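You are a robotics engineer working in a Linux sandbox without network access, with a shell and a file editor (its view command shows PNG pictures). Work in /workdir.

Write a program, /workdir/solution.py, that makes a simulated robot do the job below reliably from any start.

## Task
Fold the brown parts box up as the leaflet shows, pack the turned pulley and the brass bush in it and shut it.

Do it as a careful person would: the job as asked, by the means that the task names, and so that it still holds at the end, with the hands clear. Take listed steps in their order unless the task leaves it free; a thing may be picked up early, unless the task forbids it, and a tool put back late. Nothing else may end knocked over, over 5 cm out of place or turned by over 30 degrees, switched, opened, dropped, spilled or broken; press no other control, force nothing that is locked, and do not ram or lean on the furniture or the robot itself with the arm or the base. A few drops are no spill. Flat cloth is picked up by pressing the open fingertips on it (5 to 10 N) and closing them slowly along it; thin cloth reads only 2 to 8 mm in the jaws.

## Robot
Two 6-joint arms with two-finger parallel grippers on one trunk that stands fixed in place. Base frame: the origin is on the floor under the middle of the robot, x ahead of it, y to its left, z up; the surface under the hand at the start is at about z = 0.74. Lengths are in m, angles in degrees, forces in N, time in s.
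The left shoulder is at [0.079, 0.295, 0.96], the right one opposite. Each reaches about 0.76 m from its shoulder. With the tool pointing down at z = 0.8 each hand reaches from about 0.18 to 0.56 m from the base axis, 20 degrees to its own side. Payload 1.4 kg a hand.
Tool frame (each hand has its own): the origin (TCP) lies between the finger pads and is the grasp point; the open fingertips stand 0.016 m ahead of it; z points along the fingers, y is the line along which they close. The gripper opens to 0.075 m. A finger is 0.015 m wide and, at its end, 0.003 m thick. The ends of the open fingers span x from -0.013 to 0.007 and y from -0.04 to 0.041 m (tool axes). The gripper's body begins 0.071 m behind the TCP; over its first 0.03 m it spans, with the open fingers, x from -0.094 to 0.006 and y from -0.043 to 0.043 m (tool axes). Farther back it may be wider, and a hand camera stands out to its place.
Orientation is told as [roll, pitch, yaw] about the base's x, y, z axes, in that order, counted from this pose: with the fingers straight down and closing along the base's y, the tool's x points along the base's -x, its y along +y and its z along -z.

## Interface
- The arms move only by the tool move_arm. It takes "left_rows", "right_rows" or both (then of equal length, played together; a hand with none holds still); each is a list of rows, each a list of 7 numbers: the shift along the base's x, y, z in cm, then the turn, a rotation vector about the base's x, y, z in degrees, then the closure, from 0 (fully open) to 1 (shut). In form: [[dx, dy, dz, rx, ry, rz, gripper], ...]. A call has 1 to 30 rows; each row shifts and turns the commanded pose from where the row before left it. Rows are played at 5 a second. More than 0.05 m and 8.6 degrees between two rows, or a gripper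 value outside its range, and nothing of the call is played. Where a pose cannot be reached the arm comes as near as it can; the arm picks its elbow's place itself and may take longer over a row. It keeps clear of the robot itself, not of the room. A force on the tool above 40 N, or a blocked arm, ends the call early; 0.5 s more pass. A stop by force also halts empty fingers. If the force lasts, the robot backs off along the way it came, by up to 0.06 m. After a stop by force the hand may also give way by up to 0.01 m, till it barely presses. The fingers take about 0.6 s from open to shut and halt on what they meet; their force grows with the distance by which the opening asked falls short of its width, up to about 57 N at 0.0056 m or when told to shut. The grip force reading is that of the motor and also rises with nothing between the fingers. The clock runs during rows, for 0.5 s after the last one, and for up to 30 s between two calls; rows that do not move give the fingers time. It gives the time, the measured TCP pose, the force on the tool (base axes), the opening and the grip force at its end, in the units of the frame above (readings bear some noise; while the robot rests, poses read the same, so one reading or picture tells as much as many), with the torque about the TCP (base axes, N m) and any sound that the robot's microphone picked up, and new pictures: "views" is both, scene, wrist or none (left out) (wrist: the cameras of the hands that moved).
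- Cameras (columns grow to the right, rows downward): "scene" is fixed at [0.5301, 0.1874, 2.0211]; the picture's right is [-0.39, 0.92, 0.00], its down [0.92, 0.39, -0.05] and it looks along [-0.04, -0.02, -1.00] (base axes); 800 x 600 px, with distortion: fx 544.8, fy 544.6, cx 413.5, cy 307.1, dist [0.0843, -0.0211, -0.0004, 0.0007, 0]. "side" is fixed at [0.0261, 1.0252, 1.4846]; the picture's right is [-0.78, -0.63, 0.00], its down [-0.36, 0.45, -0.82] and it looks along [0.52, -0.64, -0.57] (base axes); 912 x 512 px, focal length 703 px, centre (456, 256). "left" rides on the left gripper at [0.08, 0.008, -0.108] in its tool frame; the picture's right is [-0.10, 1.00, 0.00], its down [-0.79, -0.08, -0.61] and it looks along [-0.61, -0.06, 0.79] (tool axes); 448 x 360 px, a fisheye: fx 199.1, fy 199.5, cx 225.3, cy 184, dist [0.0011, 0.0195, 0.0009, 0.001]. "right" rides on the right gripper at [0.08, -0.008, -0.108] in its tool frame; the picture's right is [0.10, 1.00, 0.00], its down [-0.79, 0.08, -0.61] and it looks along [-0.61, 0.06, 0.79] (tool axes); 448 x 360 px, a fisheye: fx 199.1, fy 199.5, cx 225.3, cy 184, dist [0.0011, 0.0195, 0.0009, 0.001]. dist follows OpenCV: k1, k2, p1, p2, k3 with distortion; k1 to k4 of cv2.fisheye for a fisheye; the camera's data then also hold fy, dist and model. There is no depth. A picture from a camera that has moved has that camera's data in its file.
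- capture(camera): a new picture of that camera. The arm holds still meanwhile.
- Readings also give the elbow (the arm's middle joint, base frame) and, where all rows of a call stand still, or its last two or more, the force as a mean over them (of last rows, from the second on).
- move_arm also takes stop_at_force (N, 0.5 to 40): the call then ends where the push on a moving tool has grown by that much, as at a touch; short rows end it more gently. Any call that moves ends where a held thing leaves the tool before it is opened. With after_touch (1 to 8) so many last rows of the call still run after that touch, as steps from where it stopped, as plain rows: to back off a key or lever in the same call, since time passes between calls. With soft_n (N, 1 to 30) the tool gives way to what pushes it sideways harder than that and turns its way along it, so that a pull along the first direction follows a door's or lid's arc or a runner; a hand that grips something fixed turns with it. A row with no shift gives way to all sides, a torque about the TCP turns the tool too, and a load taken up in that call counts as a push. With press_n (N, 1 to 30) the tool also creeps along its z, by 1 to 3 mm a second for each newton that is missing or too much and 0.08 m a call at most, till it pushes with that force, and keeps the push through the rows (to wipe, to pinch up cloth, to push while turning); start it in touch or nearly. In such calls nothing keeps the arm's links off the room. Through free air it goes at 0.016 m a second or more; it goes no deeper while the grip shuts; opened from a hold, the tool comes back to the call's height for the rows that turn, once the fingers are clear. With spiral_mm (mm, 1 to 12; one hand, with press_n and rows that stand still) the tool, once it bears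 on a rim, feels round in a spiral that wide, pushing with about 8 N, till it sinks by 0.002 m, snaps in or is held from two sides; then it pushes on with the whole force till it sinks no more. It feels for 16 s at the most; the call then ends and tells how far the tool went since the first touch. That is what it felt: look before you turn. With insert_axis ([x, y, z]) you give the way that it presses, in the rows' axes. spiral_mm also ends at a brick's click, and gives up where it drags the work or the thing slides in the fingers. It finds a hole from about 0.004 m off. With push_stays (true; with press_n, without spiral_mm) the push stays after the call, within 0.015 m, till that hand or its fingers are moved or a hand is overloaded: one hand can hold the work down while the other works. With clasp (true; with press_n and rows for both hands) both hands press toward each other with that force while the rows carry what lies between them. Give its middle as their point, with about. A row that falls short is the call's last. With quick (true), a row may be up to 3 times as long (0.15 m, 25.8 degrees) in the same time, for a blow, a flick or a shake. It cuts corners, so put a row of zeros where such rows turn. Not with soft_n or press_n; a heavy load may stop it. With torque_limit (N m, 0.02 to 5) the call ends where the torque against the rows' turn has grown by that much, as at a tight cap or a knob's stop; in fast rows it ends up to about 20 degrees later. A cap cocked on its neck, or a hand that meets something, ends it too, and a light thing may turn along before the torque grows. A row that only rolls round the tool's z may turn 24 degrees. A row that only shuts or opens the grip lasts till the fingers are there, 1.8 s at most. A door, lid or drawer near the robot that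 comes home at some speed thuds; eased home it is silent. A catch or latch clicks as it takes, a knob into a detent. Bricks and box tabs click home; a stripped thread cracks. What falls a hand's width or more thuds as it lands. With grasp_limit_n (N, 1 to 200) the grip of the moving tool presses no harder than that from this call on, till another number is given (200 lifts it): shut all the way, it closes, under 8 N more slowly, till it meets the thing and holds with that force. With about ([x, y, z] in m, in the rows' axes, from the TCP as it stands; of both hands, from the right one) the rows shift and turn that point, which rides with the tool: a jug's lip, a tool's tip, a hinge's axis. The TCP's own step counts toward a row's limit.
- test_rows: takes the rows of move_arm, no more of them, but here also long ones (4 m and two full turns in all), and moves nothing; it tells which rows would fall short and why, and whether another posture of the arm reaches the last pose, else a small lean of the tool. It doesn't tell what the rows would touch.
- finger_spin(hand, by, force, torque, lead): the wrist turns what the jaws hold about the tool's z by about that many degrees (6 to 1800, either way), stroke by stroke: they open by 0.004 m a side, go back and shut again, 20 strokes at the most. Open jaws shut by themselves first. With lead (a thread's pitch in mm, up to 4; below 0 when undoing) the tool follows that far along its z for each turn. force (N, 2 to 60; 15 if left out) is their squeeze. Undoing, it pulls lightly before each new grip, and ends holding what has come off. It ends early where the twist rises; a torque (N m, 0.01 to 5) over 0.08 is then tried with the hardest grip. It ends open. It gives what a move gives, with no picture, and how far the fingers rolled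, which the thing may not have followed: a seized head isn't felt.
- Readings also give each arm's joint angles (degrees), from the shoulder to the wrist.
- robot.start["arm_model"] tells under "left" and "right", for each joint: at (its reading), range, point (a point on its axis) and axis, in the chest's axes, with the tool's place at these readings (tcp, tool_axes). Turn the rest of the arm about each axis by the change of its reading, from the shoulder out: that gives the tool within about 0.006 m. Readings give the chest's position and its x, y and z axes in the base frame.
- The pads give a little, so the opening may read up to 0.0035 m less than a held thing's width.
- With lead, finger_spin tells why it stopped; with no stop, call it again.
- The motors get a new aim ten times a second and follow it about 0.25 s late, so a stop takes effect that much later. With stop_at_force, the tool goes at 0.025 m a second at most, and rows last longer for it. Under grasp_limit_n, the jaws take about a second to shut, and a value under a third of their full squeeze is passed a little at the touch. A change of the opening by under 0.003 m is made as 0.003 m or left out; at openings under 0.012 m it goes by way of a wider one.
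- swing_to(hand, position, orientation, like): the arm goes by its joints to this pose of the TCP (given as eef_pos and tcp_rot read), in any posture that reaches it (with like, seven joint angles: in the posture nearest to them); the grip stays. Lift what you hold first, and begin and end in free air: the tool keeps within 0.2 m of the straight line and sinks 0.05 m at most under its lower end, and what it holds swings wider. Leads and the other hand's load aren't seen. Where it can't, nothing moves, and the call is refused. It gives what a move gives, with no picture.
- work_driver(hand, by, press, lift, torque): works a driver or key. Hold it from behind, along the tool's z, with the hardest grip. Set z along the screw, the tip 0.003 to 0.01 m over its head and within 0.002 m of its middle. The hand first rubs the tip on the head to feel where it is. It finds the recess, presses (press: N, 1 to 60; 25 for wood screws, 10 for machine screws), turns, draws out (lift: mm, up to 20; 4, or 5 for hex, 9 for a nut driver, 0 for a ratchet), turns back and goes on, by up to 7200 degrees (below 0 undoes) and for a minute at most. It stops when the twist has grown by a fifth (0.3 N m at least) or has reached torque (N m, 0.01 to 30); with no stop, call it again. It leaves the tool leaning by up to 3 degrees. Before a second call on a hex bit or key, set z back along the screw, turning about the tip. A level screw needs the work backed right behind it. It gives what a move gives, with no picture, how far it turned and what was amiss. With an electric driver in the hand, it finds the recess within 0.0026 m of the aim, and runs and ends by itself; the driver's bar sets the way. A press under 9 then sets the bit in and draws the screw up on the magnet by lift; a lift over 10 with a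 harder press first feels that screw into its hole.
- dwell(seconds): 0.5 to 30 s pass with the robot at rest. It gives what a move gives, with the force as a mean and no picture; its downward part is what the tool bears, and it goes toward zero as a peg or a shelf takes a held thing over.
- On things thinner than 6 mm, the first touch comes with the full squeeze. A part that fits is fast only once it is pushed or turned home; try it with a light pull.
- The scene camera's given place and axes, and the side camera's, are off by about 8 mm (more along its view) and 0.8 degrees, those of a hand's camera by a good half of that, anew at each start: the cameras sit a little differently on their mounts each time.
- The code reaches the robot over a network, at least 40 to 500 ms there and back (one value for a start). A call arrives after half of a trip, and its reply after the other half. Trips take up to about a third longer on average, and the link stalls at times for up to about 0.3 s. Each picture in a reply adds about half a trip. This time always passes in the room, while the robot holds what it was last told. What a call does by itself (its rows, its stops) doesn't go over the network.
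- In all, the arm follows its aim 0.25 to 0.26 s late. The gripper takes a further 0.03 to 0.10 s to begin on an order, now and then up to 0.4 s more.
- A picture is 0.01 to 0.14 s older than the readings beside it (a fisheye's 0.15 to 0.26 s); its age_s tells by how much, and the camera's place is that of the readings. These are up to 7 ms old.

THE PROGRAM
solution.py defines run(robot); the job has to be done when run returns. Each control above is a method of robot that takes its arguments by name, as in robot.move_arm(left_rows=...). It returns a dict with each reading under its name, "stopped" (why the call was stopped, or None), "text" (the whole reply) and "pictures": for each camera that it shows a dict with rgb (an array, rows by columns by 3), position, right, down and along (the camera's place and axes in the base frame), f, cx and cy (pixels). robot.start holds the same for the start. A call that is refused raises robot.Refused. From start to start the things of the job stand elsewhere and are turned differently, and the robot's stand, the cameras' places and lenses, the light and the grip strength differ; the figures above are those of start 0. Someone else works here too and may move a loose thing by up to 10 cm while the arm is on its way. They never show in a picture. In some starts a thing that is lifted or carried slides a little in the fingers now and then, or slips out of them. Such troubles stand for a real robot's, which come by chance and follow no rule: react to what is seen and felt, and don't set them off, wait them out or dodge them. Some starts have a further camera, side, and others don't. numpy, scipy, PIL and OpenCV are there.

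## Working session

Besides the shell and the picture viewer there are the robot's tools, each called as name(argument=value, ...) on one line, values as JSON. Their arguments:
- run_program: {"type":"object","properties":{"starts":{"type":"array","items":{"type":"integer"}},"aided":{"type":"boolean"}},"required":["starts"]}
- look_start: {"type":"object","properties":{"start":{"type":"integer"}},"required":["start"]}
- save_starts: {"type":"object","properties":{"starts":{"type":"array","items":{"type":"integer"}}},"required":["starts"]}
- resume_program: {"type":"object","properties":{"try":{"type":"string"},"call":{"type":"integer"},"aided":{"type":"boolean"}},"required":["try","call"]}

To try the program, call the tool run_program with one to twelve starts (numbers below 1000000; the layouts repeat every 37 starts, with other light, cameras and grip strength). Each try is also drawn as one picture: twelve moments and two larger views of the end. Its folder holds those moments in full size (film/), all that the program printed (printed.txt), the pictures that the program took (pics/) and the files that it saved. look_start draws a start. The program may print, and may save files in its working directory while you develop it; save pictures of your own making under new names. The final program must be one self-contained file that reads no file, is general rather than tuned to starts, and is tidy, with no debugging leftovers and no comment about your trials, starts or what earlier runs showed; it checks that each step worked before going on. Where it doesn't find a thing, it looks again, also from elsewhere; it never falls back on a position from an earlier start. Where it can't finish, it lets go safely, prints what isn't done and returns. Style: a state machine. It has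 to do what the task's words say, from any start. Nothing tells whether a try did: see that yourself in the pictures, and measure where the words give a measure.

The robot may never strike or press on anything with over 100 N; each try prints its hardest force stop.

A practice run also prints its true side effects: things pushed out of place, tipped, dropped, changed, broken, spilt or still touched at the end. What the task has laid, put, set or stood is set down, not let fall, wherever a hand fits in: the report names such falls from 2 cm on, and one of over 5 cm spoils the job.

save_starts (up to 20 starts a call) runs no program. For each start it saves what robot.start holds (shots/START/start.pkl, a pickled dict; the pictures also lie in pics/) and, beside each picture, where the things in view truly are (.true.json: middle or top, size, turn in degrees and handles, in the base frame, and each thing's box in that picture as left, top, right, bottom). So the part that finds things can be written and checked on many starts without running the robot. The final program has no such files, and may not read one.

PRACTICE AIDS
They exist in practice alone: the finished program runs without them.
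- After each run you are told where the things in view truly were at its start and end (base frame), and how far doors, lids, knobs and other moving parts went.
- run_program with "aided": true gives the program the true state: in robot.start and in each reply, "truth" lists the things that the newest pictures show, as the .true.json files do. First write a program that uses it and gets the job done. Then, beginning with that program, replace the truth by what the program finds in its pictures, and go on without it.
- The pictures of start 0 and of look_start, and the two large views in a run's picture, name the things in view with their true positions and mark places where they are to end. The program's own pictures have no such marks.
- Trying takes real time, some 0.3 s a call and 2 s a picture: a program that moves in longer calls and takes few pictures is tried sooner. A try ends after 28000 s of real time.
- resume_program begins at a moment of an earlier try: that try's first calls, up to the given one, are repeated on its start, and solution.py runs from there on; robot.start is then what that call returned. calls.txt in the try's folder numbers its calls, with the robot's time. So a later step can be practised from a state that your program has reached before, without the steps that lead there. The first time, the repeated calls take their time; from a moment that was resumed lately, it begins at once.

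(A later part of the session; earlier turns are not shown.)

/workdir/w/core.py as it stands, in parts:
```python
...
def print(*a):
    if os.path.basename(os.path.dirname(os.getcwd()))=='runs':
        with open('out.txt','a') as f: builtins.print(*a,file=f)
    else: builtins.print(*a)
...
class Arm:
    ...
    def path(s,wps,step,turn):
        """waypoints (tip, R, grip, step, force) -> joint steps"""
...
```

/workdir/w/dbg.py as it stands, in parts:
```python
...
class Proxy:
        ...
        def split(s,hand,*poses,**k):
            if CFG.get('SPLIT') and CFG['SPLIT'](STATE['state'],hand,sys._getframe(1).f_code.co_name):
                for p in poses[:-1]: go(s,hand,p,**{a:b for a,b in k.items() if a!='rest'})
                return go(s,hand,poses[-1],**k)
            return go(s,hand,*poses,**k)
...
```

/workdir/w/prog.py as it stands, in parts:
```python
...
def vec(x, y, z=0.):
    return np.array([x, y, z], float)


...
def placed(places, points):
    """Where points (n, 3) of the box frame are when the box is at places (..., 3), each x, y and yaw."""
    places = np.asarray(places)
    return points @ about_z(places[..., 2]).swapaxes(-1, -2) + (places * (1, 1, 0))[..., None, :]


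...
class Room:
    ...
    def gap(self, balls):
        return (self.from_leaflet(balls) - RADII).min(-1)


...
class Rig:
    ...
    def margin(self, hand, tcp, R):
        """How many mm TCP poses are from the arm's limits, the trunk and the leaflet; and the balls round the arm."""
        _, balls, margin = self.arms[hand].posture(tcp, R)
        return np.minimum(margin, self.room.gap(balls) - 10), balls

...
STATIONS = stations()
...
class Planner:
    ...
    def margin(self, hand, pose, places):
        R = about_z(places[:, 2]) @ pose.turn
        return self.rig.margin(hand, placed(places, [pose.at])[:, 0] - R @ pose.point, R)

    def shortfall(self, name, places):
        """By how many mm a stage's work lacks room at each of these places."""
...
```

View /tmp/v.png

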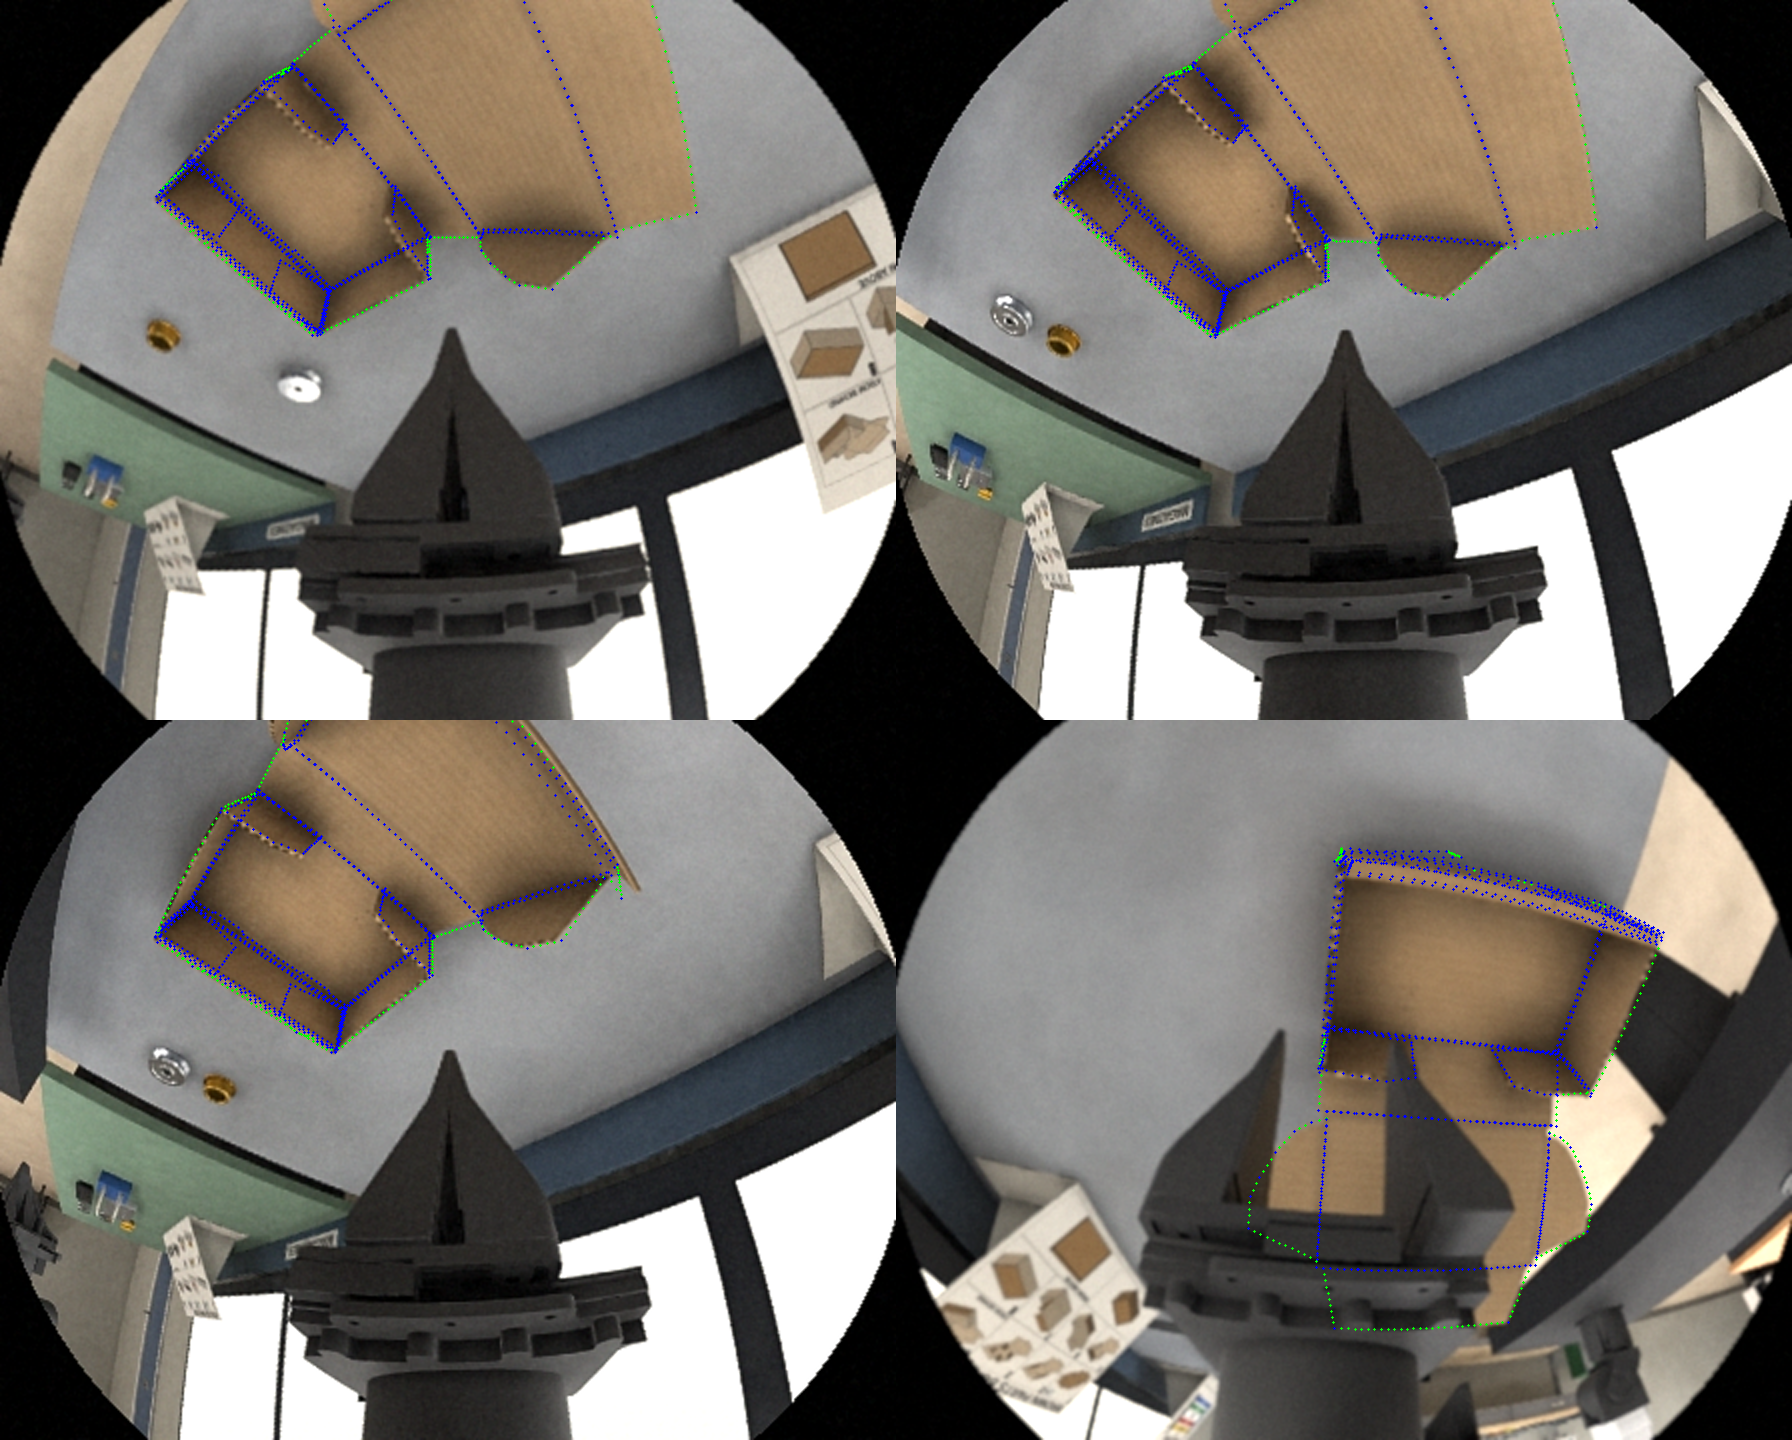

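```bash
cd /workdir; cat w/r1.py; cat w/r8.py; cat w/dry2.py; cat src/e_rig.py | sed -n 1,166p
```

```text
import sys,pickle,glob; sys.path.insert(0,'/workdir/w')
import prog; from prog import *
def load(run):
    c=[l.split()[0] for l in open(run+'/out.txt') if '===== wings' in l][0]
    job=pickle.load(open(run+'/s_%s.pkl'%c,'rb'))[0]; return job,c
def wing(sx,wall,angle,flip,incl,opening=0,out=0):
    name=SIDE_NAME[sx]+' wing'; along=-vec(sx*sin(incl),cos(incl))
    return pinch(name,(vec(sx*119,194)-out*along)[:2],along,{'back wall':wall,name:angle},flip,opening)
if __name__=='__main__':
    job,c=load('/workdir/runs/131_start3889'); print(c,job.planner.places['lid'],job.arms['left'].low,job.arms['left'].high)
    for place in vec(355,-65,0),vec(355,-65,-20),vec(375,-20,-45),vec(300,0,-90):
      for hand in HANDS:
        if hand=='right' and place[2]>-40: continue
        for sx in -1,1:
          for flip in 1,-1:
            for wall in 45,65,85:
              m=[job.rig.margin_of(hand,in_world(place,wing(sx,wall,a,flip,25))) for a in range(0,161,20)]
              j=[job.arms[hand].posture(p.at-p.turn@p.point,p.turn)[0][5] for p in [in_world(place,wing(sx,wall,a,flip,25)) for a in (0,160)]]
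              if np.sum(np.array(m)>5)>=6: print(place,hand,sx,flip,wall,np.rint(m).astype(int),np.rint(j),'camera side out' if (wing(sx,90,0,flip,25).turn[:,0]@X)*sx>0 else 'body out')
from r1 import *
import json,glob,time
LFS=json.load(open('/workdir/w/leaflets.json'))
cp=prog.card_points
for run in sorted(glob.glob('/workdir/runs/1[23][18]_start3*')):
    try: job,c=load(run)
    except Exception as e: continue
    k=int(run[-4:])%37; LF=LFS.get(str(k))
    def true_gap(pl,angles):
        Q=abs((placed(pl,cp(angles,10))-vec(*LF[:2]))@about_z(LF[2]))[...,:2]-(210,96.5)
        return int((norm(np.maximum(Q,0))+np.minimum(Q.max(-1),0)).min())
    out=[]
    if k not in (29,32,0,6,23,35): continue
    for step in 40,20:
        prog.card_points=lambda a,s=20: cp(a,step if s==40 else s); t=time.time(); out.append(Planner(job.rig,job.room)); t=time.time()-t
    msg=[]
    for n in STATIONS:
        a,b=(P.places[n] for P in out); ga,gb=(true_gap(p,STATIONS[n].angles) if LF else 99 for p in (a,b)); sf=out[1].shortfall(n,b[None])[0]
        if distance(a,b)>1 or gb<20 or sf>3: msg.append('%s %s(%d)->%s(%d) sf%d'%(n,a.astype(int),ga,b.astype(int),gb,sf))
    print(k,'%.1fs'%t,*msg,flush=True)
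"""dry run of the program with an ideal fake robot and no vision"""
import sys,pickle,time,traceback; sys.path.insert(0,'/workdir/w')
import prog,geo,numpy as np
from prog import *
class Fake:
    class Refused(Exception): pass
    def __init__(s,i):
        s.start=pickle.load(open(f'/workdir/shots/{i}/start.pkl','rb')); s.t=0; s.n=0; s.pics=0; s.mingap=(999,''); s.job=None; s.cmd={}; s.low={}; s.openings={h:75 for h in HANDS}
    def reply(s,**k):
        r=dict(s.start,stopped=None,text='heard: click, click' if any(f[0].f_code.co_name=='press_down' for f in traceback.walk_stack(None)) else '',time=s.t); s.n+=1
        for h,a in s.job.arms.items():
            p,R=a.chain(a.aim.joints)[:2]; R=R@DOWN
            r[h+'_eef_pos']=(p+TABLE_TOP)/1e3; r[h+'_tcp_rot']=[atan2(R[2,1],R[2,2]),atan2(-R[2,0],np.hypot(*R[:2,0])),atan2(R[1,0],R[0,0])]
            j=np.zeros(7); j[a.JOINTS]=a.aim.joints; r[h+'_joint angles']=j
            o=a.aim.opening
            if o<2:
                o=2; tip=a.aimed().at
                for f in traceback.walk_stack(None):
                    if f[0].f_code.co_name in('pick','set_down'): o=f[0].f_locals['part'].width
                    if f[0].f_code.co_name in('seat_tabs','back_wall') and h=='right' and not any(g[0].f_code.co_name=='pinch_card' for g in traceback.walk_stack(None)): o=9
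            r[h+'_opening']=o/1e3
        return r
    def move_arm(s,left_rows=None,right_rows=None,**k):
        for rows in left_rows,right_rows:
            if rows is not None:
                rows=np.array(rows); assert 1<=len(rows)<=30 and norm(rows[:,:3]).max()<5 and norm(rows[:,3:6]).max()<8.6 and 0<=rows[:,6].min() and rows[:,6].max()<=1
                n=len(rows)
        B=[]
        for h,rows in ('left',left_rows),('right',right_rows):
            a=s.job.arms[h]; p,R=s.cmd.setdefault(h,a.reading); L=[]
            for row in np.array(rows if rows is not None else [[0.]*7]):
                p,R=p+row[:3]*10,rotation(row[3:6])@R; L.append((p,R))
            s.cmd[h]=p,R; B.append(a.unfold(*map(np.array,zip(*L)))[1])
            if rows is not None:
                e,a.errors=a.errors,0*a.errors; m=a.posture(*map(np.array,zip(*L)))[2].min(); a.errors=e; lf=s.job.room.gap(B[-1]).min()
                for v,kind in (m,'body'),(lf-5,'leaflet'):
                    if v<-3:
                        w=' '.join([f[0].f_code.co_name+':%d'%f[1] for f in traceback.walk_stack(None) if 'prog' in f[0].f_code.co_filename and f[0].f_code.co_name not in('play','move','go','run','enter','<genexpr>','fly')][:2])
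                        s.low[h[0],kind,w]=min(round(v),s.low.get((h[0],kind,w),0))
        g=gap_between(*B).min()
        where=[f[0].f_code.co_name+':%d'%f[1] for f in traceback.walk_stack(None) if 'prog' in f[0].f_code.co_filename and f[0].f_code.co_name not in('play','move','go','run','enter','<genexpr>')][:3]
        if g<s.mingap[0]: s.mingap=(round(g),where)
        if g<22 and 'g' in sys.argv:
            G=norm(B[0][:,:,None]-B[1][:,None])-RADII[:,None]-RADII; print('   gap %.0f'%g,[int(k) for k in np.unravel_index(G.argmin(),G.shape)],len(G),where)
        s.t+=n/5+.9; return s.reply()
    def dwell(s,seconds): s.t+=seconds; return s.reply()
    def capture(s,camera): s.t+=.6; s.pics+=1; return s.reply()
    def swing_to(s,**k): return s.reply()
def main(i,verbose=False,real=None):
    T=geo.things(i); b=T['brown parts box']; true=np.r_[np.array(b['centre'][:2])*1e3,b['yaw']]
    parts={k:np.array(T[n]['centre'])*(1e3,1e3,0) for k,n in (('pulley','turned pulley'),('bush','brass bush'))}
    r=Fake(i); job=r.job=Job(r); V=[View(r.start['pictures'][k]) for k in ('scene','left','right')]
    draw=job.room.draw; job.room.draw=lambda views,place: draw(V*2,true)
    if real:
        c=[l.split()[0] for l in open(real+'/out.txt') if '===== clear' in l][0]; old=pickle.load(open(real+'/s_%s.pkl'%c,'rb'))[0]
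        old.room.draw([v.refresh() for v in old.views],old.box.place); job.room.inside,job.room.apart=old.room.inside,old.room.apart; job.room.draw=lambda *a:None; true=old.box.place
        for h in HANDS: job.arms[h].errors=old.arms[h].errors
    job.view=lambda hand: (r.capture(hand),(lambda v:(setattr(v,'arm',job.arms[hand]),v)[1])(copy(V[1])))[1]
    job.box.search=lambda views:[true]
    def locate(view,guesses=({},),calibrate=False):
        job.box.lessons[view.arm.hand]+=1
        for n in guesses[0]: job.box.angles.setdefault(n,0)
        return True
    job.box.locate=locate
    job.spot_part=lambda view,part,*a,**k: parts[part.name]
    sd=job.set_down
    def set_down(part,start,end,*a): sd(part,start,end,*a); parts[part.name]=end.at*(1,1,0); info.append('set %s %s'%(part.name[0],np.rint(end.at[:2])))
    job.set_down=set_down; info=[]; cnt=Counter()
    for n in 'push_blank','carry_box':
        def w(*a,f=getattr(job,n),n=n): cnt[n]+=1; f(*a); verbose and print(n,np.rint(job.box.place))
        setattr(job,n,w)
    import json; LF=json.load(open('/workdir/w/leaflets.json')).get(str(i)); worst=[999,None]
    pc=Planner.carry
    def carry(s,place,goal,angles):
        res=pc(s,place,goal,angles)
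        if LF:
            P=abs((placed(res[3],card_points(angles,10))-vec(*LF[:2]))@about_z(LF[2]))[...,:2]-(210,96.5)
            g=(norm(np.maximum(P,0))+np.minimum(P.max(-1),0)).min()
            if g<worst[0]: worst[:]=round(g),np.rint(goal)
        return res
    Planner.carry=carry
    en=job.enter
    def enter(state):
        if verbose: print(state,round(r.t),r.n,r.mingap); r.mingap=(999,'')
        try: return en(state)
        except Setback as e:
            info.append('SETBACK %s %s @%s'%(state,e,' '.join('%s:%d'%(f.name,f.lineno) for f in traceback.extract_tb(e.__traceback__) if 'prog' in f.filename))); return 'done'
    job.enter=enter; t=time.time()
    import io,contextlib
    with contextlib.redirect_stdout(sys.stdout if verbose else io.StringIO()): job.run()
    Planner.carry=pc
    if worst[0]<40: print(i,'LEAFLET',*worst,'carries',cnt['carry_box'],flush=True)
    bad=[x.replace('enter:','').replace('SETBACK ','') for x in info if 'SETBACK' in x]
    if r.low: print(i,'LOW',*['%s %s %s %d;'%(*k,v) for k,v in r.low.items()],flush=True)
    if verbose or bad or r.mingap[0]<10 or cnt['push_blank']>6: print(i,np.rint(true),*cnt.values(),'t%d'%r.t,r.mingap if r.mingap[0]<10 else '',*(info if verbose else bad),flush=True)
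    if verbose and job.planner: print({k:(np.rint(v),job.planner.shortfall(k,v[None])) for k,v in job.planner.places.items()})
    return job
if __name__=='__main__':
    ids=[int(a) for a in sys.argv[1:] if a.isdigit()]
    reals=[a.split('_') for a in sys.argv[1:] if '_' in a]
    for r_,s in reals: main(int(s)%37,'v' in sys.argv,'/workdir/runs/%03d_start%s'%(int(r_),s))
    for i in ids or (() if reals else range(37)): main(i,'v' in sys.argv)
# ---------------------------------------------------------------- moving

def raised(pose, height, **changes):
    return pose._replace(at=pose.at + height * Z, force=NO_FORCE, **changes)


def shifted(pose, *shift):
    return pose._replace(at=pose.at + shift)


def azimuth(arm, at):
    return atan2(at[..., 1] - arm.root[1], at[..., 0] - arm.root[0])


def outward(arm, at, tilt=0, spin=0, lean=0, opening=None):
    """A world pose in which the hand faces away from its shoulder, or is spun or leant from there."""
    heading = azimuth(arm, at)
    ahead, aside = about_z(heading).T[:2]
    turn = rotation(cross(ahead, Z) * tilt) @ pointing(heading + spin, lean, aside)
    return Pose(at, turn, opening)


class Rig:
    """Plays the moves of both arms and finds free ways for them."""

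    def __init__(self, robot, room):
        self.robot, self.room = robot, room
        self.arms = {hand: Arm(hand, robot.start) for hand in HANDS}
        self.carrying, self.heard, self.slack = False, '', set()
        self.clutter = np.empty((0, 3))

    def take(self, reply):
        for arm in self.arms.values():
            arm.read(reply)
        self.heard += ''.join(line for line in reply['text'].splitlines() if line.startswith('heard'))
        if reply.get('stopped'):
            self.slack = set(HANDS)
            for arm in self.arms.values():
                arm.forget_command()
        return reply

    def play(self, hand, steps, rest=0, resumes=4, **options):
        """Sends steps as rows. A hand whose command a stop has reset takes up its last aim again."""
        arm, steps = self.arms[hand], steps + steps[-1:] * rest
        hands, self.slack = self.slack | {hand}, set()
        rows, origins = {name: [] for name in hands}, []
        for number, step in enumerate(steps):
            moves = {name: self.arms[name].row(step if name == hand else self.arms[name].aim) for name in hands}
            parts = int(max(max(norm(move[:3]) / 4.9, norm(move[3:]) / 8.5) for move in moves.values())) + 1
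            origins += [number] * parts
            for name, move in moves.items():
                grip = float(np.clip(1 - self.arms[name].aim.opening / FULL_OPENING, 0, 1))
                rows[name] += [[*map(float, move / parts), grip]] * parts
        for first in range(0, len(origins), 30):
            chunk = {name + '_rows': rows[name][first:first + 30] for name in hands}
            reply = self.take(self.robot.move_arm(**chunk, views='none', **options))
            if reply['stopped']:
                nearest = min(origins[first:first + 30], key=lambda number: norm(steps[number].joints - arm.joints))
                arm.aim = steps[nearest]
                if 'held thing' in reply['stopped'] and self.carrying:
                    raise Setback('the part slipped out of the fingers')
                if 'held thing' not in reply['stopped'] or not resumes:
                    raise Setback(reply['stopped'])
                return self.play(hand, steps[nearest:], 0, resumes - 1, **options)
            if 'out of reach' in reply['text']:
                self.resync(hand)
                raise NoWay(f'the {hand} arm fell short')

    def resync(self, hand):
        """Makes the robot's command and this program's record of it agree again, if need be a little farther out."""
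        arm = self.arms[hand]
        for shift in (0, 0, 0), (15, 0, 5), (30, 0, 20), (0, 0, 40):
            position, R = arm.reading[0] + shift, arm.reading[1]
            S = R @ DOWN
            angles = atan2(S[2, 1], S[2, 2]), atan2(-S[2, 0], np.hypot(*S[:2, 0])), atan2(S[1, 0], S[0, 0])
            arm.command, arm.heading_on = (position, R), np.zeros(6)
            arm.aim = arm.aim._replace(joints=arm.solve(position, R, arm.joints, arm.chain)[0], force=NO_FORCE)
            with suppress(self.robot.Refused):
                return self.take(self.robot.swing_to(hand=hand, position=((position + TABLE_TOP) / 1e3).tolist(),
                                                     orientation=list(map(float, angles))))
        arm.aim = arm.aim._replace(joints=arm.joints)
        arm.forget_command()

    def move(self, hand, poses, rest=0, **options):
        self.play(hand, self.arms[hand].steps(poses), rest, **options)

    def wait(self, seconds):
        self.take(self.robot.dwell(seconds=seconds))

    def picture(self, camera):
        return self.robot.capture(camera=camera)['pictures'][camera]

    def margin(self, hand, tcp, R):
        """How many mm TCP poses are from the arm's limits, the trunk and the leaflet; and the balls round the arm."""
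        _, balls, margin = self.arms[hand].posture(tcp, R)
        return np.minimum(margin, self.room.gap(balls) - 10), balls

    def margin_of(self, hand, pose):
        return self.margin(hand, pose.at - pose.turn @ pose.point, pose.turn)[0]

    def partner_balls(self, hand):
        partner = self.arms[other(hand)]
        return partner.unfold(*partner.command)[1]

    def apart(self, hand, pose):
        balls = self.margin(hand, pose.at - pose.turn @ pose.point, pose.turn)[1]
        return gap_between(balls, self.partner_balls(hand))

    def clearance(self, hand, way):
        """The least distance to the other arm, the room and the clutter at each of these joint angles."""
        tcp, R = map(np.array, zip(*(self.arms[hand].true(joints)[:2] for joints in way)))
        margin, balls = self.margin(hand, tcp, R)
        apart = gap_between(balls, self.partner_balls(hand)) - 10
        tips = np.stack([tcp + R @ (TIP + (0, y, 0)) for y in (-38, 0, 38)], 1)
        lowest = np.concatenate([tips, balls[:, 1:9], balls[:, 10:12]], 1)
        floor = lowest[..., 2].min(1) - 10
        if len(self.clutter):
            floor = np.minimum(floor, norm(lowest[:, :, None] - self.clutter).min((1, 2)) - 15)
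        return np.minimum(np.minimum(margin + 10, apart), floor)

    def fly(self, hand, pose, rest=0):
        """Goes to a world pose in free air: up, across by the joints, and down."""
        arm = self.arms[hand]
        start, end = arm.aim.joints, arm.joints_for(pose)
        enough = min(25, *self.clearance(hand, [start, end]) - 4)
        best = -np.inf, None
        for vias in self.detours(arm, arm.aimed(pose.point), pose, start, end):
            stops = [start, *vias, end]
            way = [a + (b - a) * part for a, b in zip(stops, stops[1:]) if abs(b - a).max() > .01
                   for part in np.linspace(0, 1, int(abs(b - a).max() / 6) + 2)[1:]] or [end]
            best = max(best, (self.clearance(hand, way).min(), way), key=lambda entry: entry[0])
            if best[0] >= enough:
                break
        if best[0] < min(enough, 5):
            raise NoWay(f'the {hand} hand finds no free way')
        openings = [arm.aim.opening] * (len(best[1]) // 3) + [arm.aim.opening if pose.opening is None else pose.opening]
        self.play(hand, [Step(joints, openings[min(k, len(openings) - 1)], NO_FORCE, pose.point)
                         for k, joints in enumerate(best[1])], rest)

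    def detours(self, arm, here, there, start, end):
        """Lists of joint angles to pass on the way, the shortest first."""
        def joints(pose, near=None):
            margin = arm.posture(pose.at - pose.turn @ pose.point, pose.turn)[2]
            return [arm.joints_for(pose, near)] if margin > 0 else []

        yield []
        spin = np.eye(6)[5] * (end[5] - start[5])
        for height in 110, 170, 240, 310:
            up, down = (joints(raised(pose, max(0, height - pose.at[2])), near) or [near]
                        for pose, near in ((here, start), (there, end)))
            yield from (up + down, up + [up[0] + spin] + down, up + [down[0] - spin] + down)
            for x, share in product((270, 340), (.5, 1, 0)):
                at = vec(x, here.at[1] + share * (there.at[1] - here.at[1]), height + 30)
                yield up + joints(outward(arm, at, 10)) + down

    def park(self, hand):
        """Takes a hand to its own side, as far from the work as the leaflet allows."""
        def merit(pose):
            away = norm((self.clutter - pose.at)[:, :2]).min(initial=200)
            return min(self.margin_of(hand, pose), 40) + .15 * away - .05 * pose.at[2] - .02 * abs(pose.at[1])

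        side = 1 if hand == 'left' else -1
        self.fly(hand, max((outward(self.arms[hand], vec(x, side * y, z), opening=0) for z in (170, 290)
                            for x, y in ((290, 300), (250, 350), (240, 420), (200, 490))), key=merit))
```

```bash
cd /workdir; awk '/===== back_wall/{f=1} f' runs/137_start3951/out.txt | grep -v '^ *$' | head -60 | cut -c1-200; ls runs/137_start3951 runs/137_start3951/film; cat src/b_arm.py | grep -n "TRUNK" 
```

```text
 382  983.6 ===== back_wall
 382  983.6 carry_box [295.0 -5.0 0.0]
 385  989.8  locate v70 r OK  m108 c0.01 s0.00 [357.7 -77.1 0.5] mv [2.0 -0.7 0.3] err [15.7 3.9 1.0]
 386  992.9   go r [91.5 0.0 38.0] miss [-1.4 -3.4 2.5] op 40.1 /0 F [0.5 -0.5 0.3]
 387  994.9   go r [91.5 0.0 38.0] miss [1.1 -1.6 1.6] op 2.0 /53 F [0.8 0.3 3.8]
 389 1000.9   go r [91.5 0.0 38.0] miss [2.5 -1.3 1.5] op 25.2 /0 F [-0.9 -0.3 0.7]
 392 1005.7  locate v71 r OK  m139 c0.00 s0.00 [298.1 -5.4 0.5] mv [3.1 -0.4 0.5] err [13.1 4.6 1.2]
 395 1011.3 locate v72 r OK  m158 c0.00 s0.01 [298.4 -5.1 0.4] mv [0.3 0.4 -0.1] err [13.4 4.9 1.2]
 396 1017.0  go r [10.0 -48.5 35.0] miss [-0.1 -0.7 1.7] op 29.9 /0 F [1.0 -0.6 1.5]
 397 1019.1  go r [10.0 -58.0 35.0] miss [0.1 1.2 0.7] op 8.8 /53 F [1.3 2.7 0.1]
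 399 1024.5  go l [0.0 304.6 13.0] miss [-4.4 1.2 -0.9] op 0.0 /41 F [-0.7 0.4 1.2]
 400 1026.4  go r [10.0 -69.1 34.8] miss [-2.5 -8.8 0.7] op 8.8 /53 F [1.2 0.1 0.1]
 401 1028.0  go l [0.0 269.6 13.0] miss [-5.0 2.3 -0.6] op 0.0 /40 F [0.8 1.0 -1.0]
 402 1030.3  go r [10.0 -58.0 35.0] miss [4.9 1.7 0.4] op 8.8 /54 F [-0.4 -2.5 11.8]
 403 1037.3  go l [0.0 51.0 201.3] miss [-0.6 -0.1 -2.8] op 0.0 /40 F [-0.7 1.0 -0.9]
 405 1046.2  TRUE held [290.0 -7.0 -2.2]  ls90 rs90 lfe90 rfe90 fw90 wt81 iw100 l20 lw-9
 406 1051.1  go l [0.0 225.0 121.1] miss [-1.3 -0.5 -3.1] op 0.0 /40 F [0.3 -0.6 0.3]
 408 1054.8  go r [10.0 -58.0 35.0] miss [4.6 1.3 0.7] op 8.8 /54 F [0.6 0.1 3.1]
 409 1056.5  go r [10.0 -51.5 35.0] miss [1.6 -2.2 0.5] op 23.8 /0 F [-1.5 -1.6 0.7]
 413 1067.6 locate v73 l OK  m137 c0.02 s0.01 [301.5 -6.1 -1.6] mv [3.1 -1.0 -2.0] err [11.5 0.9 0.5] | bw14 | T 
 413 1067.6 SETBACK the back wall does not stay up @ enter:1869 back_wall:2102
 414 1067.6 TRUE setback   iw99
 414 1067.6 back_off
 420 1081.0 ===== back_wall
 422 1086.3 locate v74 l OK  m133 c0.02 s0.00 [303.0 -5.1 -1.4] mv [1.5 1.0 0.2] err [13.0 1.9 0.8] | bw14 | T 
 422 1086.3 carry_box [295.0 -5.0 0.0]
 425 1097.4  locate v75 r OK  m87 c0.02 s0.00 [306.4 -3.1 -1.6] mv [3.5 2.1 -0.3] err [16.4 3.9 0.6]
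 426 1100.5   go r [91.5 0.0 38.0] miss [-5.7 0.6 2.0] op 40.1 /0 F [-0.1 0.7 0.5]
 427 1102.4   go r [91.5 0.0 38.0] miss [-3.4 2.6 0.8] op 2.0 /53 F [-0.6 -0.0 2.0]
 429 1105.4   go r [91.5 0.0 38.0] miss [1.8 -1.2 0.8] op 25.2 /0 F [1.2 1.6 -0.4]
 432 1110.2  locate v76 r OK  m105 c0.01 s0.01 [296.7 -8.7 -0.1] mv [1.7 -3.7 -0.1] err [12.7 4.3 1.0]
 435 1115.4 locate v77 r OK  m77 c0.01 s0.02 [298.2 -7.8 -0.0] mv [1.5 0.9 0.0] err [14.2 5.2 1.0]
 436 1121.1  go r [10.0 -48.5 35.0] miss [-2.0 -0.0 22.7] op 30.3 /0 F [0.9 -0.5 15.9]
 437 1123.1  go r [10.0 -58.0 35.0] miss [-2.2 3.1 23.0] op 5.1 /52 F [0.7 -0.2 13.0]
 439 1128.5  go l [0.0 304.3 13.0] miss [-3.9 0.1 1.2] op 0.0 /40 F [-0.7 0.1 1.9]
 440 1130.4  go r [10.0 -69.1 34.8] miss [-2.6 4.7 23.1] op 5.1 /53 F [0.6 -3.3 14.0]
 441 1132.1  go l [0.0 269.3 13.0] miss [-3.4 1.1 -0.1] op 0.0 /40 F [1.0 1.0 -1.1]
 442 1134.4  go r [10.0 -58.0 35.0] miss [-0.7 5.6 23.2] op 5.1 /53 F [-1.3 -3.4 25.8]
 443 1141.3  go l [0.0 51.0 201.3] miss [-1.7 -0.7 -0.3] op 0.0 /40 F [-1.3 0.5 -0.9]
 445 1150.2  TRUE held [287.0 -5.0 -3.2]  wt83 iw96 l22 lw-10
 446 1155.1  go l [0.0 225.0 121.1] miss [-2.3 -0.2 -2.7] op 0.0 /41 F [0.4 0.4 0.3]
 448 1158.9  go r [10.0 -58.0 35.0] miss [0.3 7.3 23.5] op 5.1 /53 F [0.6 -2.6 14.1]
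 449 1160.5  go r [10.0 -51.5 35.0] miss [0.2 -2.1 23.0] op 23.8 /0 F [-0.9 -5.0 13.6]
 453 1171.6 locate v78 l OK  m117 c0.02 s0.01 [298.9 1.3 -2.2] mv [0.7 9.1 -2.1] err [11.9 1.3 0.6] | bw15 | T 
 453 1171.6 SETBACK the back wall does not stay up @ enter:1869 back_wall:2102
 454 1171.6 TRUE setback [287.0 0.0 -2.8]  wt86 iw93
 454 1171.6 back_off
 460 1185.0 ===== back_wall
 462 1190.3 locate v79 l OK  m133 c0.02 s0.01 [300.4 1.8 -2.0] mv [1.5 0.5 0.1] err [13.4 1.8 0.7] | bw14 | T 
 465 1200.9 locate v80 r OK  m87 c0.01 s0.06 [301.4 6.3 -1.7] mv [1.0 4.5 0.4] err [14.4 6.3 1.2]
 466 1206.5  go r [10.0 -48.5 35.0] miss [0.1 -0.9 0.0] op 29.9 /1 F [0.7 0.0 0.8]
 467 1208.6  go r [10.0 -58.0 35.0] miss [-3.1 0.9 -0.5] op 8.8 /53 F [1.2 1.6 0.3]
 469 1214.0  go l [0.0 304.2 13.0] miss [-3.9 0.1 -0.7] op 0.0 /40 F [-0.9 -0.5 1.0]
 470 1216.0  go r [10.0 -69.1 34.8] miss [-1.1 -4.7 0.0] op 8.8 /52 F [2.1 0.8 0.7]
 471 1217.7  go l [0.0 269.2 13.0] miss [-3.1 -0.1 -0.8] op 0.0 /40 F [0.8 0.3 -1.3]
 472 1220.0  go r [10.0 -58.0 35.0] miss [4.6 3.8 -0.9] op 8.8 /53 F [0.5 -1.1 12.6]
 473 1226.5  go l [0.0 51.0 201.3] miss [0.7 -0.6 -1.1] op 0.0 /40 F [-1.8 1.3 -1.1]
 475 1235.4  TRUE held [291.0 7.0 -2.7] tilt1 iw94 bw-1 l21
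 476 1240.4  go l [0.0 225.0 121.1] miss [0.2 -0.1 0.1] op 0.0 /40 F [-0.1 0.1 1.9]
 478 1244.2  go r [10.0 -58.0 35.0] miss [3.8 3.8 -0.5] op 8.8 /53 F [1.4 0.2 1.7]
runs/137_start3951:
calls.txt
film
film.png
out.txt
pics
printed.txt
prog_used.txt
s_0.pkl
s_100.pkl
s_102.pkl
s_104.pkl
s_106.pkl
s_109.pkl
s_11.pkl
s_113.pkl
s_131.pkl
s_135.pkl
s_139.pkl
s_155.pkl
s_156.pkl
s_159.pkl
s_166.pkl
s_169.pkl
s_173.pkl
s_185.pkl
s_199.pkl
s_203.pkl
s_207.pkl
s_220.pkl
s_224.pkl
s_228.pkl
s_240.pkl
s_253.pkl
s_257.pkl
s_261.pkl
s_274.pkl
s_278.pkl
s_281.pkl
s_288.pkl
s_29.pkl
s_291.pkl
s_295.pkl
s_304.pkl
s_314.pkl
s_315.pkl
s_317.pkl
s_382.pkl
s_385.pkl
s_392.pkl
s_395.pkl
s_413.pkl
s_420.pkl
s_422.pkl
s_425.pkl
s_432.pkl
s_435.pkl
s_453.pkl
s_460.pkl
s_462.pkl
s_465.pkl
s_483.pkl
s_490.pkl
s_492.pkl
s_495.pkl
s_502.pkl
s_505.pkl
s_523.pkl
s_530.pkl
s_532.pkl
s_535.pkl
s_542.pkl
s_545.pkl
s_563.pkl
s_570.pkl
s_572.pkl
s_575.pkl
s_593.pkl
s_62.pkl
s_65.pkl
s_68.pkl
s_73.pkl
s_76.pkl
s_80.pkl
s_83.pkl
s_85.pkl
s_87.pkl
s_89.pkl
s_91.pkl
s_93.pkl
s_96.pkl
s_98.pkl
solution.py
v001.pkl
v002.pkl
v003.pkl
v004.pkl
v005.pkl
v006.pkl
v007.pkl
v008.pkl
v009.pkl
v010.pkl
v011.pkl
v012.pkl
v013.pkl
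v014.pkl
v015.pkl
v016.pkl
v017.pkl
v018.pkl
v019.pkl
v020.pkl
v021.pkl
v022.pkl
v023.pkl
v024.pkl
v025.pkl
v026.pkl
v027.pkl
v028.pkl
v029.pkl
v030.pkl
v031.pkl
v032.pkl
v033.pkl
v034.pkl
v035.pkl
v036.pkl
v037.pkl
v038.pkl
v039.pkl
v040.pkl
v041.pkl
v042.pkl
v043.pkl
v044.pkl
v045.pkl
v046.pkl
v047.pkl
v048.pkl
v049.pkl
v050.pkl
v051.pkl
v052.pkl
v053.pkl
v054.pkl
v055.pkl
v056.pkl
v057.pkl
v058.pkl
v059.pkl
v060.pkl
v061.pkl
v062.pkl
v063.pkl
v064.pkl
v065.pkl
v066.pkl
v067.pkl
v068.pkl
v069.pkl
v070.pkl
v071.pkl
v072.pkl
v073.pkl
v074.pkl
v075.pkl
v076.pkl
v077.pkl
v078.pkl
v079.pkl
v080.pkl
v081.pkl
v082.pkl
v083.pkl
v084.pkl
v085.pkl
v086.pkl
v087.pkl
v088.pkl
v089.pkl
v090.pkl
v091.pkl
v092.pkl
v093.pkl
v094.pkl

runs/137_start3951/film:
00_0s.png
01_65s.png
02_142s.png
03_244s.png
04_373s.png
05_556s.png
06_810s.png
07_1000s.png
08_1151s.png
09_1258s.png
10_1443s.png
11_1563s.png
18:TRUNK_FRONT, TRUNK_BOTTOM, TRUNK_TOP = 158, 45, 149
147:        ahead, beyond = balls[..., 0] - TRUNK_FRONT, np.maximum(balls[..., 2] - TRUNK_TOP, TRUNK_BOTTOM - balls[..., 2])
```

```bash
cd /workdir; cat > w/r9.py <<'EOF'
import sys,pickle,glob,json; sys.path.insert(0,'/workdir/w')
import prog; from prog import *
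def load(run,state='back_wall'):
    c=[l.split()[0] for l in open(run+'/out.txt') if '===== '+state in l][0]
    return pickle.load(open(run+'/s_%s.pkl'%c,'rb'))[0]
LFS=json.load(open('/workdir/w/leaflets.json'))
if __name__=='__main__':
    job=load('/workdir/runs/137_start3951'); P=job.planner; print(LFS['29'],{k:v.astype(int).tolist() for k,v in P.places.items()})
    st=STATIONS['back wall']
    for pl in [(355,-77,0),(295,-5,0),(335,-65,0),(335,-105,0),(355,-105,10),(355,-125,10),(335,-45,0),(315,-25,0),(335,-85,10),(355,-85,20),(375,-125,20),(315,-65,0),(315,-65,-10)]:
        pl=np.array([pl],float)
        print(pl[0],[[int(P.margin(h,p,pl)[0][0]) for h,p in m.items()] for m in st.moments],[int(job.room.gap(P.margin('left',m['left'],pl)[1])[0]) for m in st.moments],'wing x %.0f'%placed(pl,[vec(-137,207),vec(-137,183)])[0,:,0].min(),'%.0f'%P.shortfall('back wall',pl)[0])
EOF
python3 w/r9.py; sed -n 125,165p src/b_arm.py
```

```text
[524.0, 401.0, -104.0] {'sides': [365, -40, -80], 'right front ear': [385, -20, -90], 'right back ear': [385, 0, -90], 'left front ear': [385, 0, -90], 'left back ear': [365, -20, -90], 'front': [360, -80, 0], 'back wall': [295, -5, 0], 'right wing': [345, -210, 25], 'left wing': [430, -125, -8], 'flap': [355, -65, 10], 'lid': [335, -85, 10]}
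[355. -77.   0.] [[-46, 97], [-43, 97], [-46, 97], [104, 97]] [-36, -33, -36, 114] wing x 218 58
[295.  -5.   0.] [[20, 39], [29, 39], [17, 39], [71, 39]] [30, 39, 27, 81] wing x 158 0
[335. -65.   0.] [[-36, 78], [-26, 78], [-33, 78], [106, 78]] [-26, -16, -23, 116] wing x 198 48
[ 335. -105.    0.] [[-46, 78], [-33, 78], [-43, 78], [128, 78]] [-36, -23, -33, 143] wing x 198 58
[ 355. -105.   10.] [[7, 109], [17, 109], [-3, 109], [134, 109]] [17, 27, 7, 144] wing x 184 15
[ 355. -125.   10.] [[-1, 109], [7, 109], [-1, 109], [137, 109]] [8, 17, 8, 161] wing x 184 14
[335. -45.   0.] [[-26, 78], [-17, 78], [-33, 78], [90, 78]] [-16, -7, -23, 100] wing x 198 65
[315. -25.   0.] [[-6, 58], [4, 58], [-6, 58], [79, 58]] [4, 14, 3, 89] wing x 178 25
[335. -85.  10.] [[0, 89], [19, 89], [20, 89], [127, 89]] [35, 45, 30, 137] wing x 164 12
[355. -85.  20.] [[-40, 109], [16, 109], [36, 109], [124, 109]] [65, 85, 67, 134] wing x 155 52
[ 375. -125.   20.] [[-20, 108], [16, 108], [37, 108], [150, 108]] [56, 74, 61, 167] wing x 175 32
[315. -65.   0.] [[-16, 58], [-6, 58], [-20, 58], [115, 58]] [-6, 4, -10, 125] wing x 178 33
[315. -65. -10.] [[-46, 50], [-46, 50], [-46, 50], [104, 50]] [-36, -36, -36, 114] wing x 212 58
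        link = cross(forward, -sideways)
        knuckle, shoulder = wrist - self.WRIST * link, self.root + self.SHOULDER * outward
        line = knuckle - shoulder
        a, b, c = self.UPPER_ARM, self.FOREARM, np.clip(norm(line), 30, self.UPPER_ARM + self.FOREARM - .1)
        slope = atan2(line[..., 2], dot(line, outward))
        upper = slope + np.degrees(np.arccos((a * a + c * c - b * b) / (2 * a * c)))
        lower = slope - np.degrees(np.arccos((b * b + c * c - a * a) / (2 * b * c)))
        angles = np.stack([azimuth, upper, upper - lower, lower - pitch,
                           atan2(dot(along, sideways), dot(along, link)),
                           atan2(dot(R[..., 1], forward), -dot(R[..., 0], forward))], -1)
        forearm = outward * cos(lower)[..., None] + Z * sin(lower)[..., None]
        arm = [*(knuckle + down * link + ahead * forward for down, ahead in ((87, 66), (55, 63), (2, 3))),
               *(knuckle - back * forearm + up * cross(forearm, sideways)
                 for back, up in ((51, 19), (105, 29), (229, 42)))]
        hand = tcp[..., None, :] + HAND_BALLS[:, :3] @ R.swapaxes(-1, -2)
        return angles, np.concatenate([hand, np.stack(arm, -2)], -2), a + b - norm(line)

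    def posture(self, tcp, R):
        """Joint angles for TCP poses, the balls round the arm, and how many mm it is from its limits and the trunk."""
        angles, balls, spare = self.unfold(tcp, R)
        joints = self.zero + self.signs * (angles - self.zero_angles) - self.errors[:6]
        slack = np.minimum(joints - self.low, self.high - joints).min(-1)
        ahead, beyond = balls[..., 0] - TRUNK_FRONT, np.maximum(balls[..., 2] - TRUNK_TOP, TRUNK_BOTTOM - balls[..., 2])
        trunk = np.hypot(np.maximum(ahead, 0), np.maximum(beyond, 0)) + np.minimum(np.maximum(ahead, beyond), 0)
        return joints, balls, np.minimum(np.minimum(spare, 3 * (slack - 2)), (trunk - RADII).min(-1) - 6)

    def joints_for(self, pose, near=None):
        tcp = pose.at - pose.turn @ pose.point
        near = np.clip(self.posture(tcp, pose.turn)[0], self.low, self.high) if near is None else near
        joints, miss = self.solve(tcp, pose.turn, near, self.true)
        if miss > 6:
            raise NoWay(f'the {self.hand} hand cannot reach {np.rint(pose.at)}')
        return joints

    def read(self, reply):
        roll, pitch, yaw = reply[self.hand + '_tcp_rot']
        self.reading = (np.array(reply[self.hand + '_eef_pos']) * 1e3 - TABLE_TOP,
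                        rotation(Z * yaw) @ rotation(Y * pitch) @ rotation(X * roll) @ DOWN)
        joints = np.array(reply[self.hand + '_joint angles'])[self.JOINTS]
        finer = self.solve(*self.reading, joints, self.chain, 5)[0]
        joints = finer if abs(finer - joints).max() < 1.2 else joints
```

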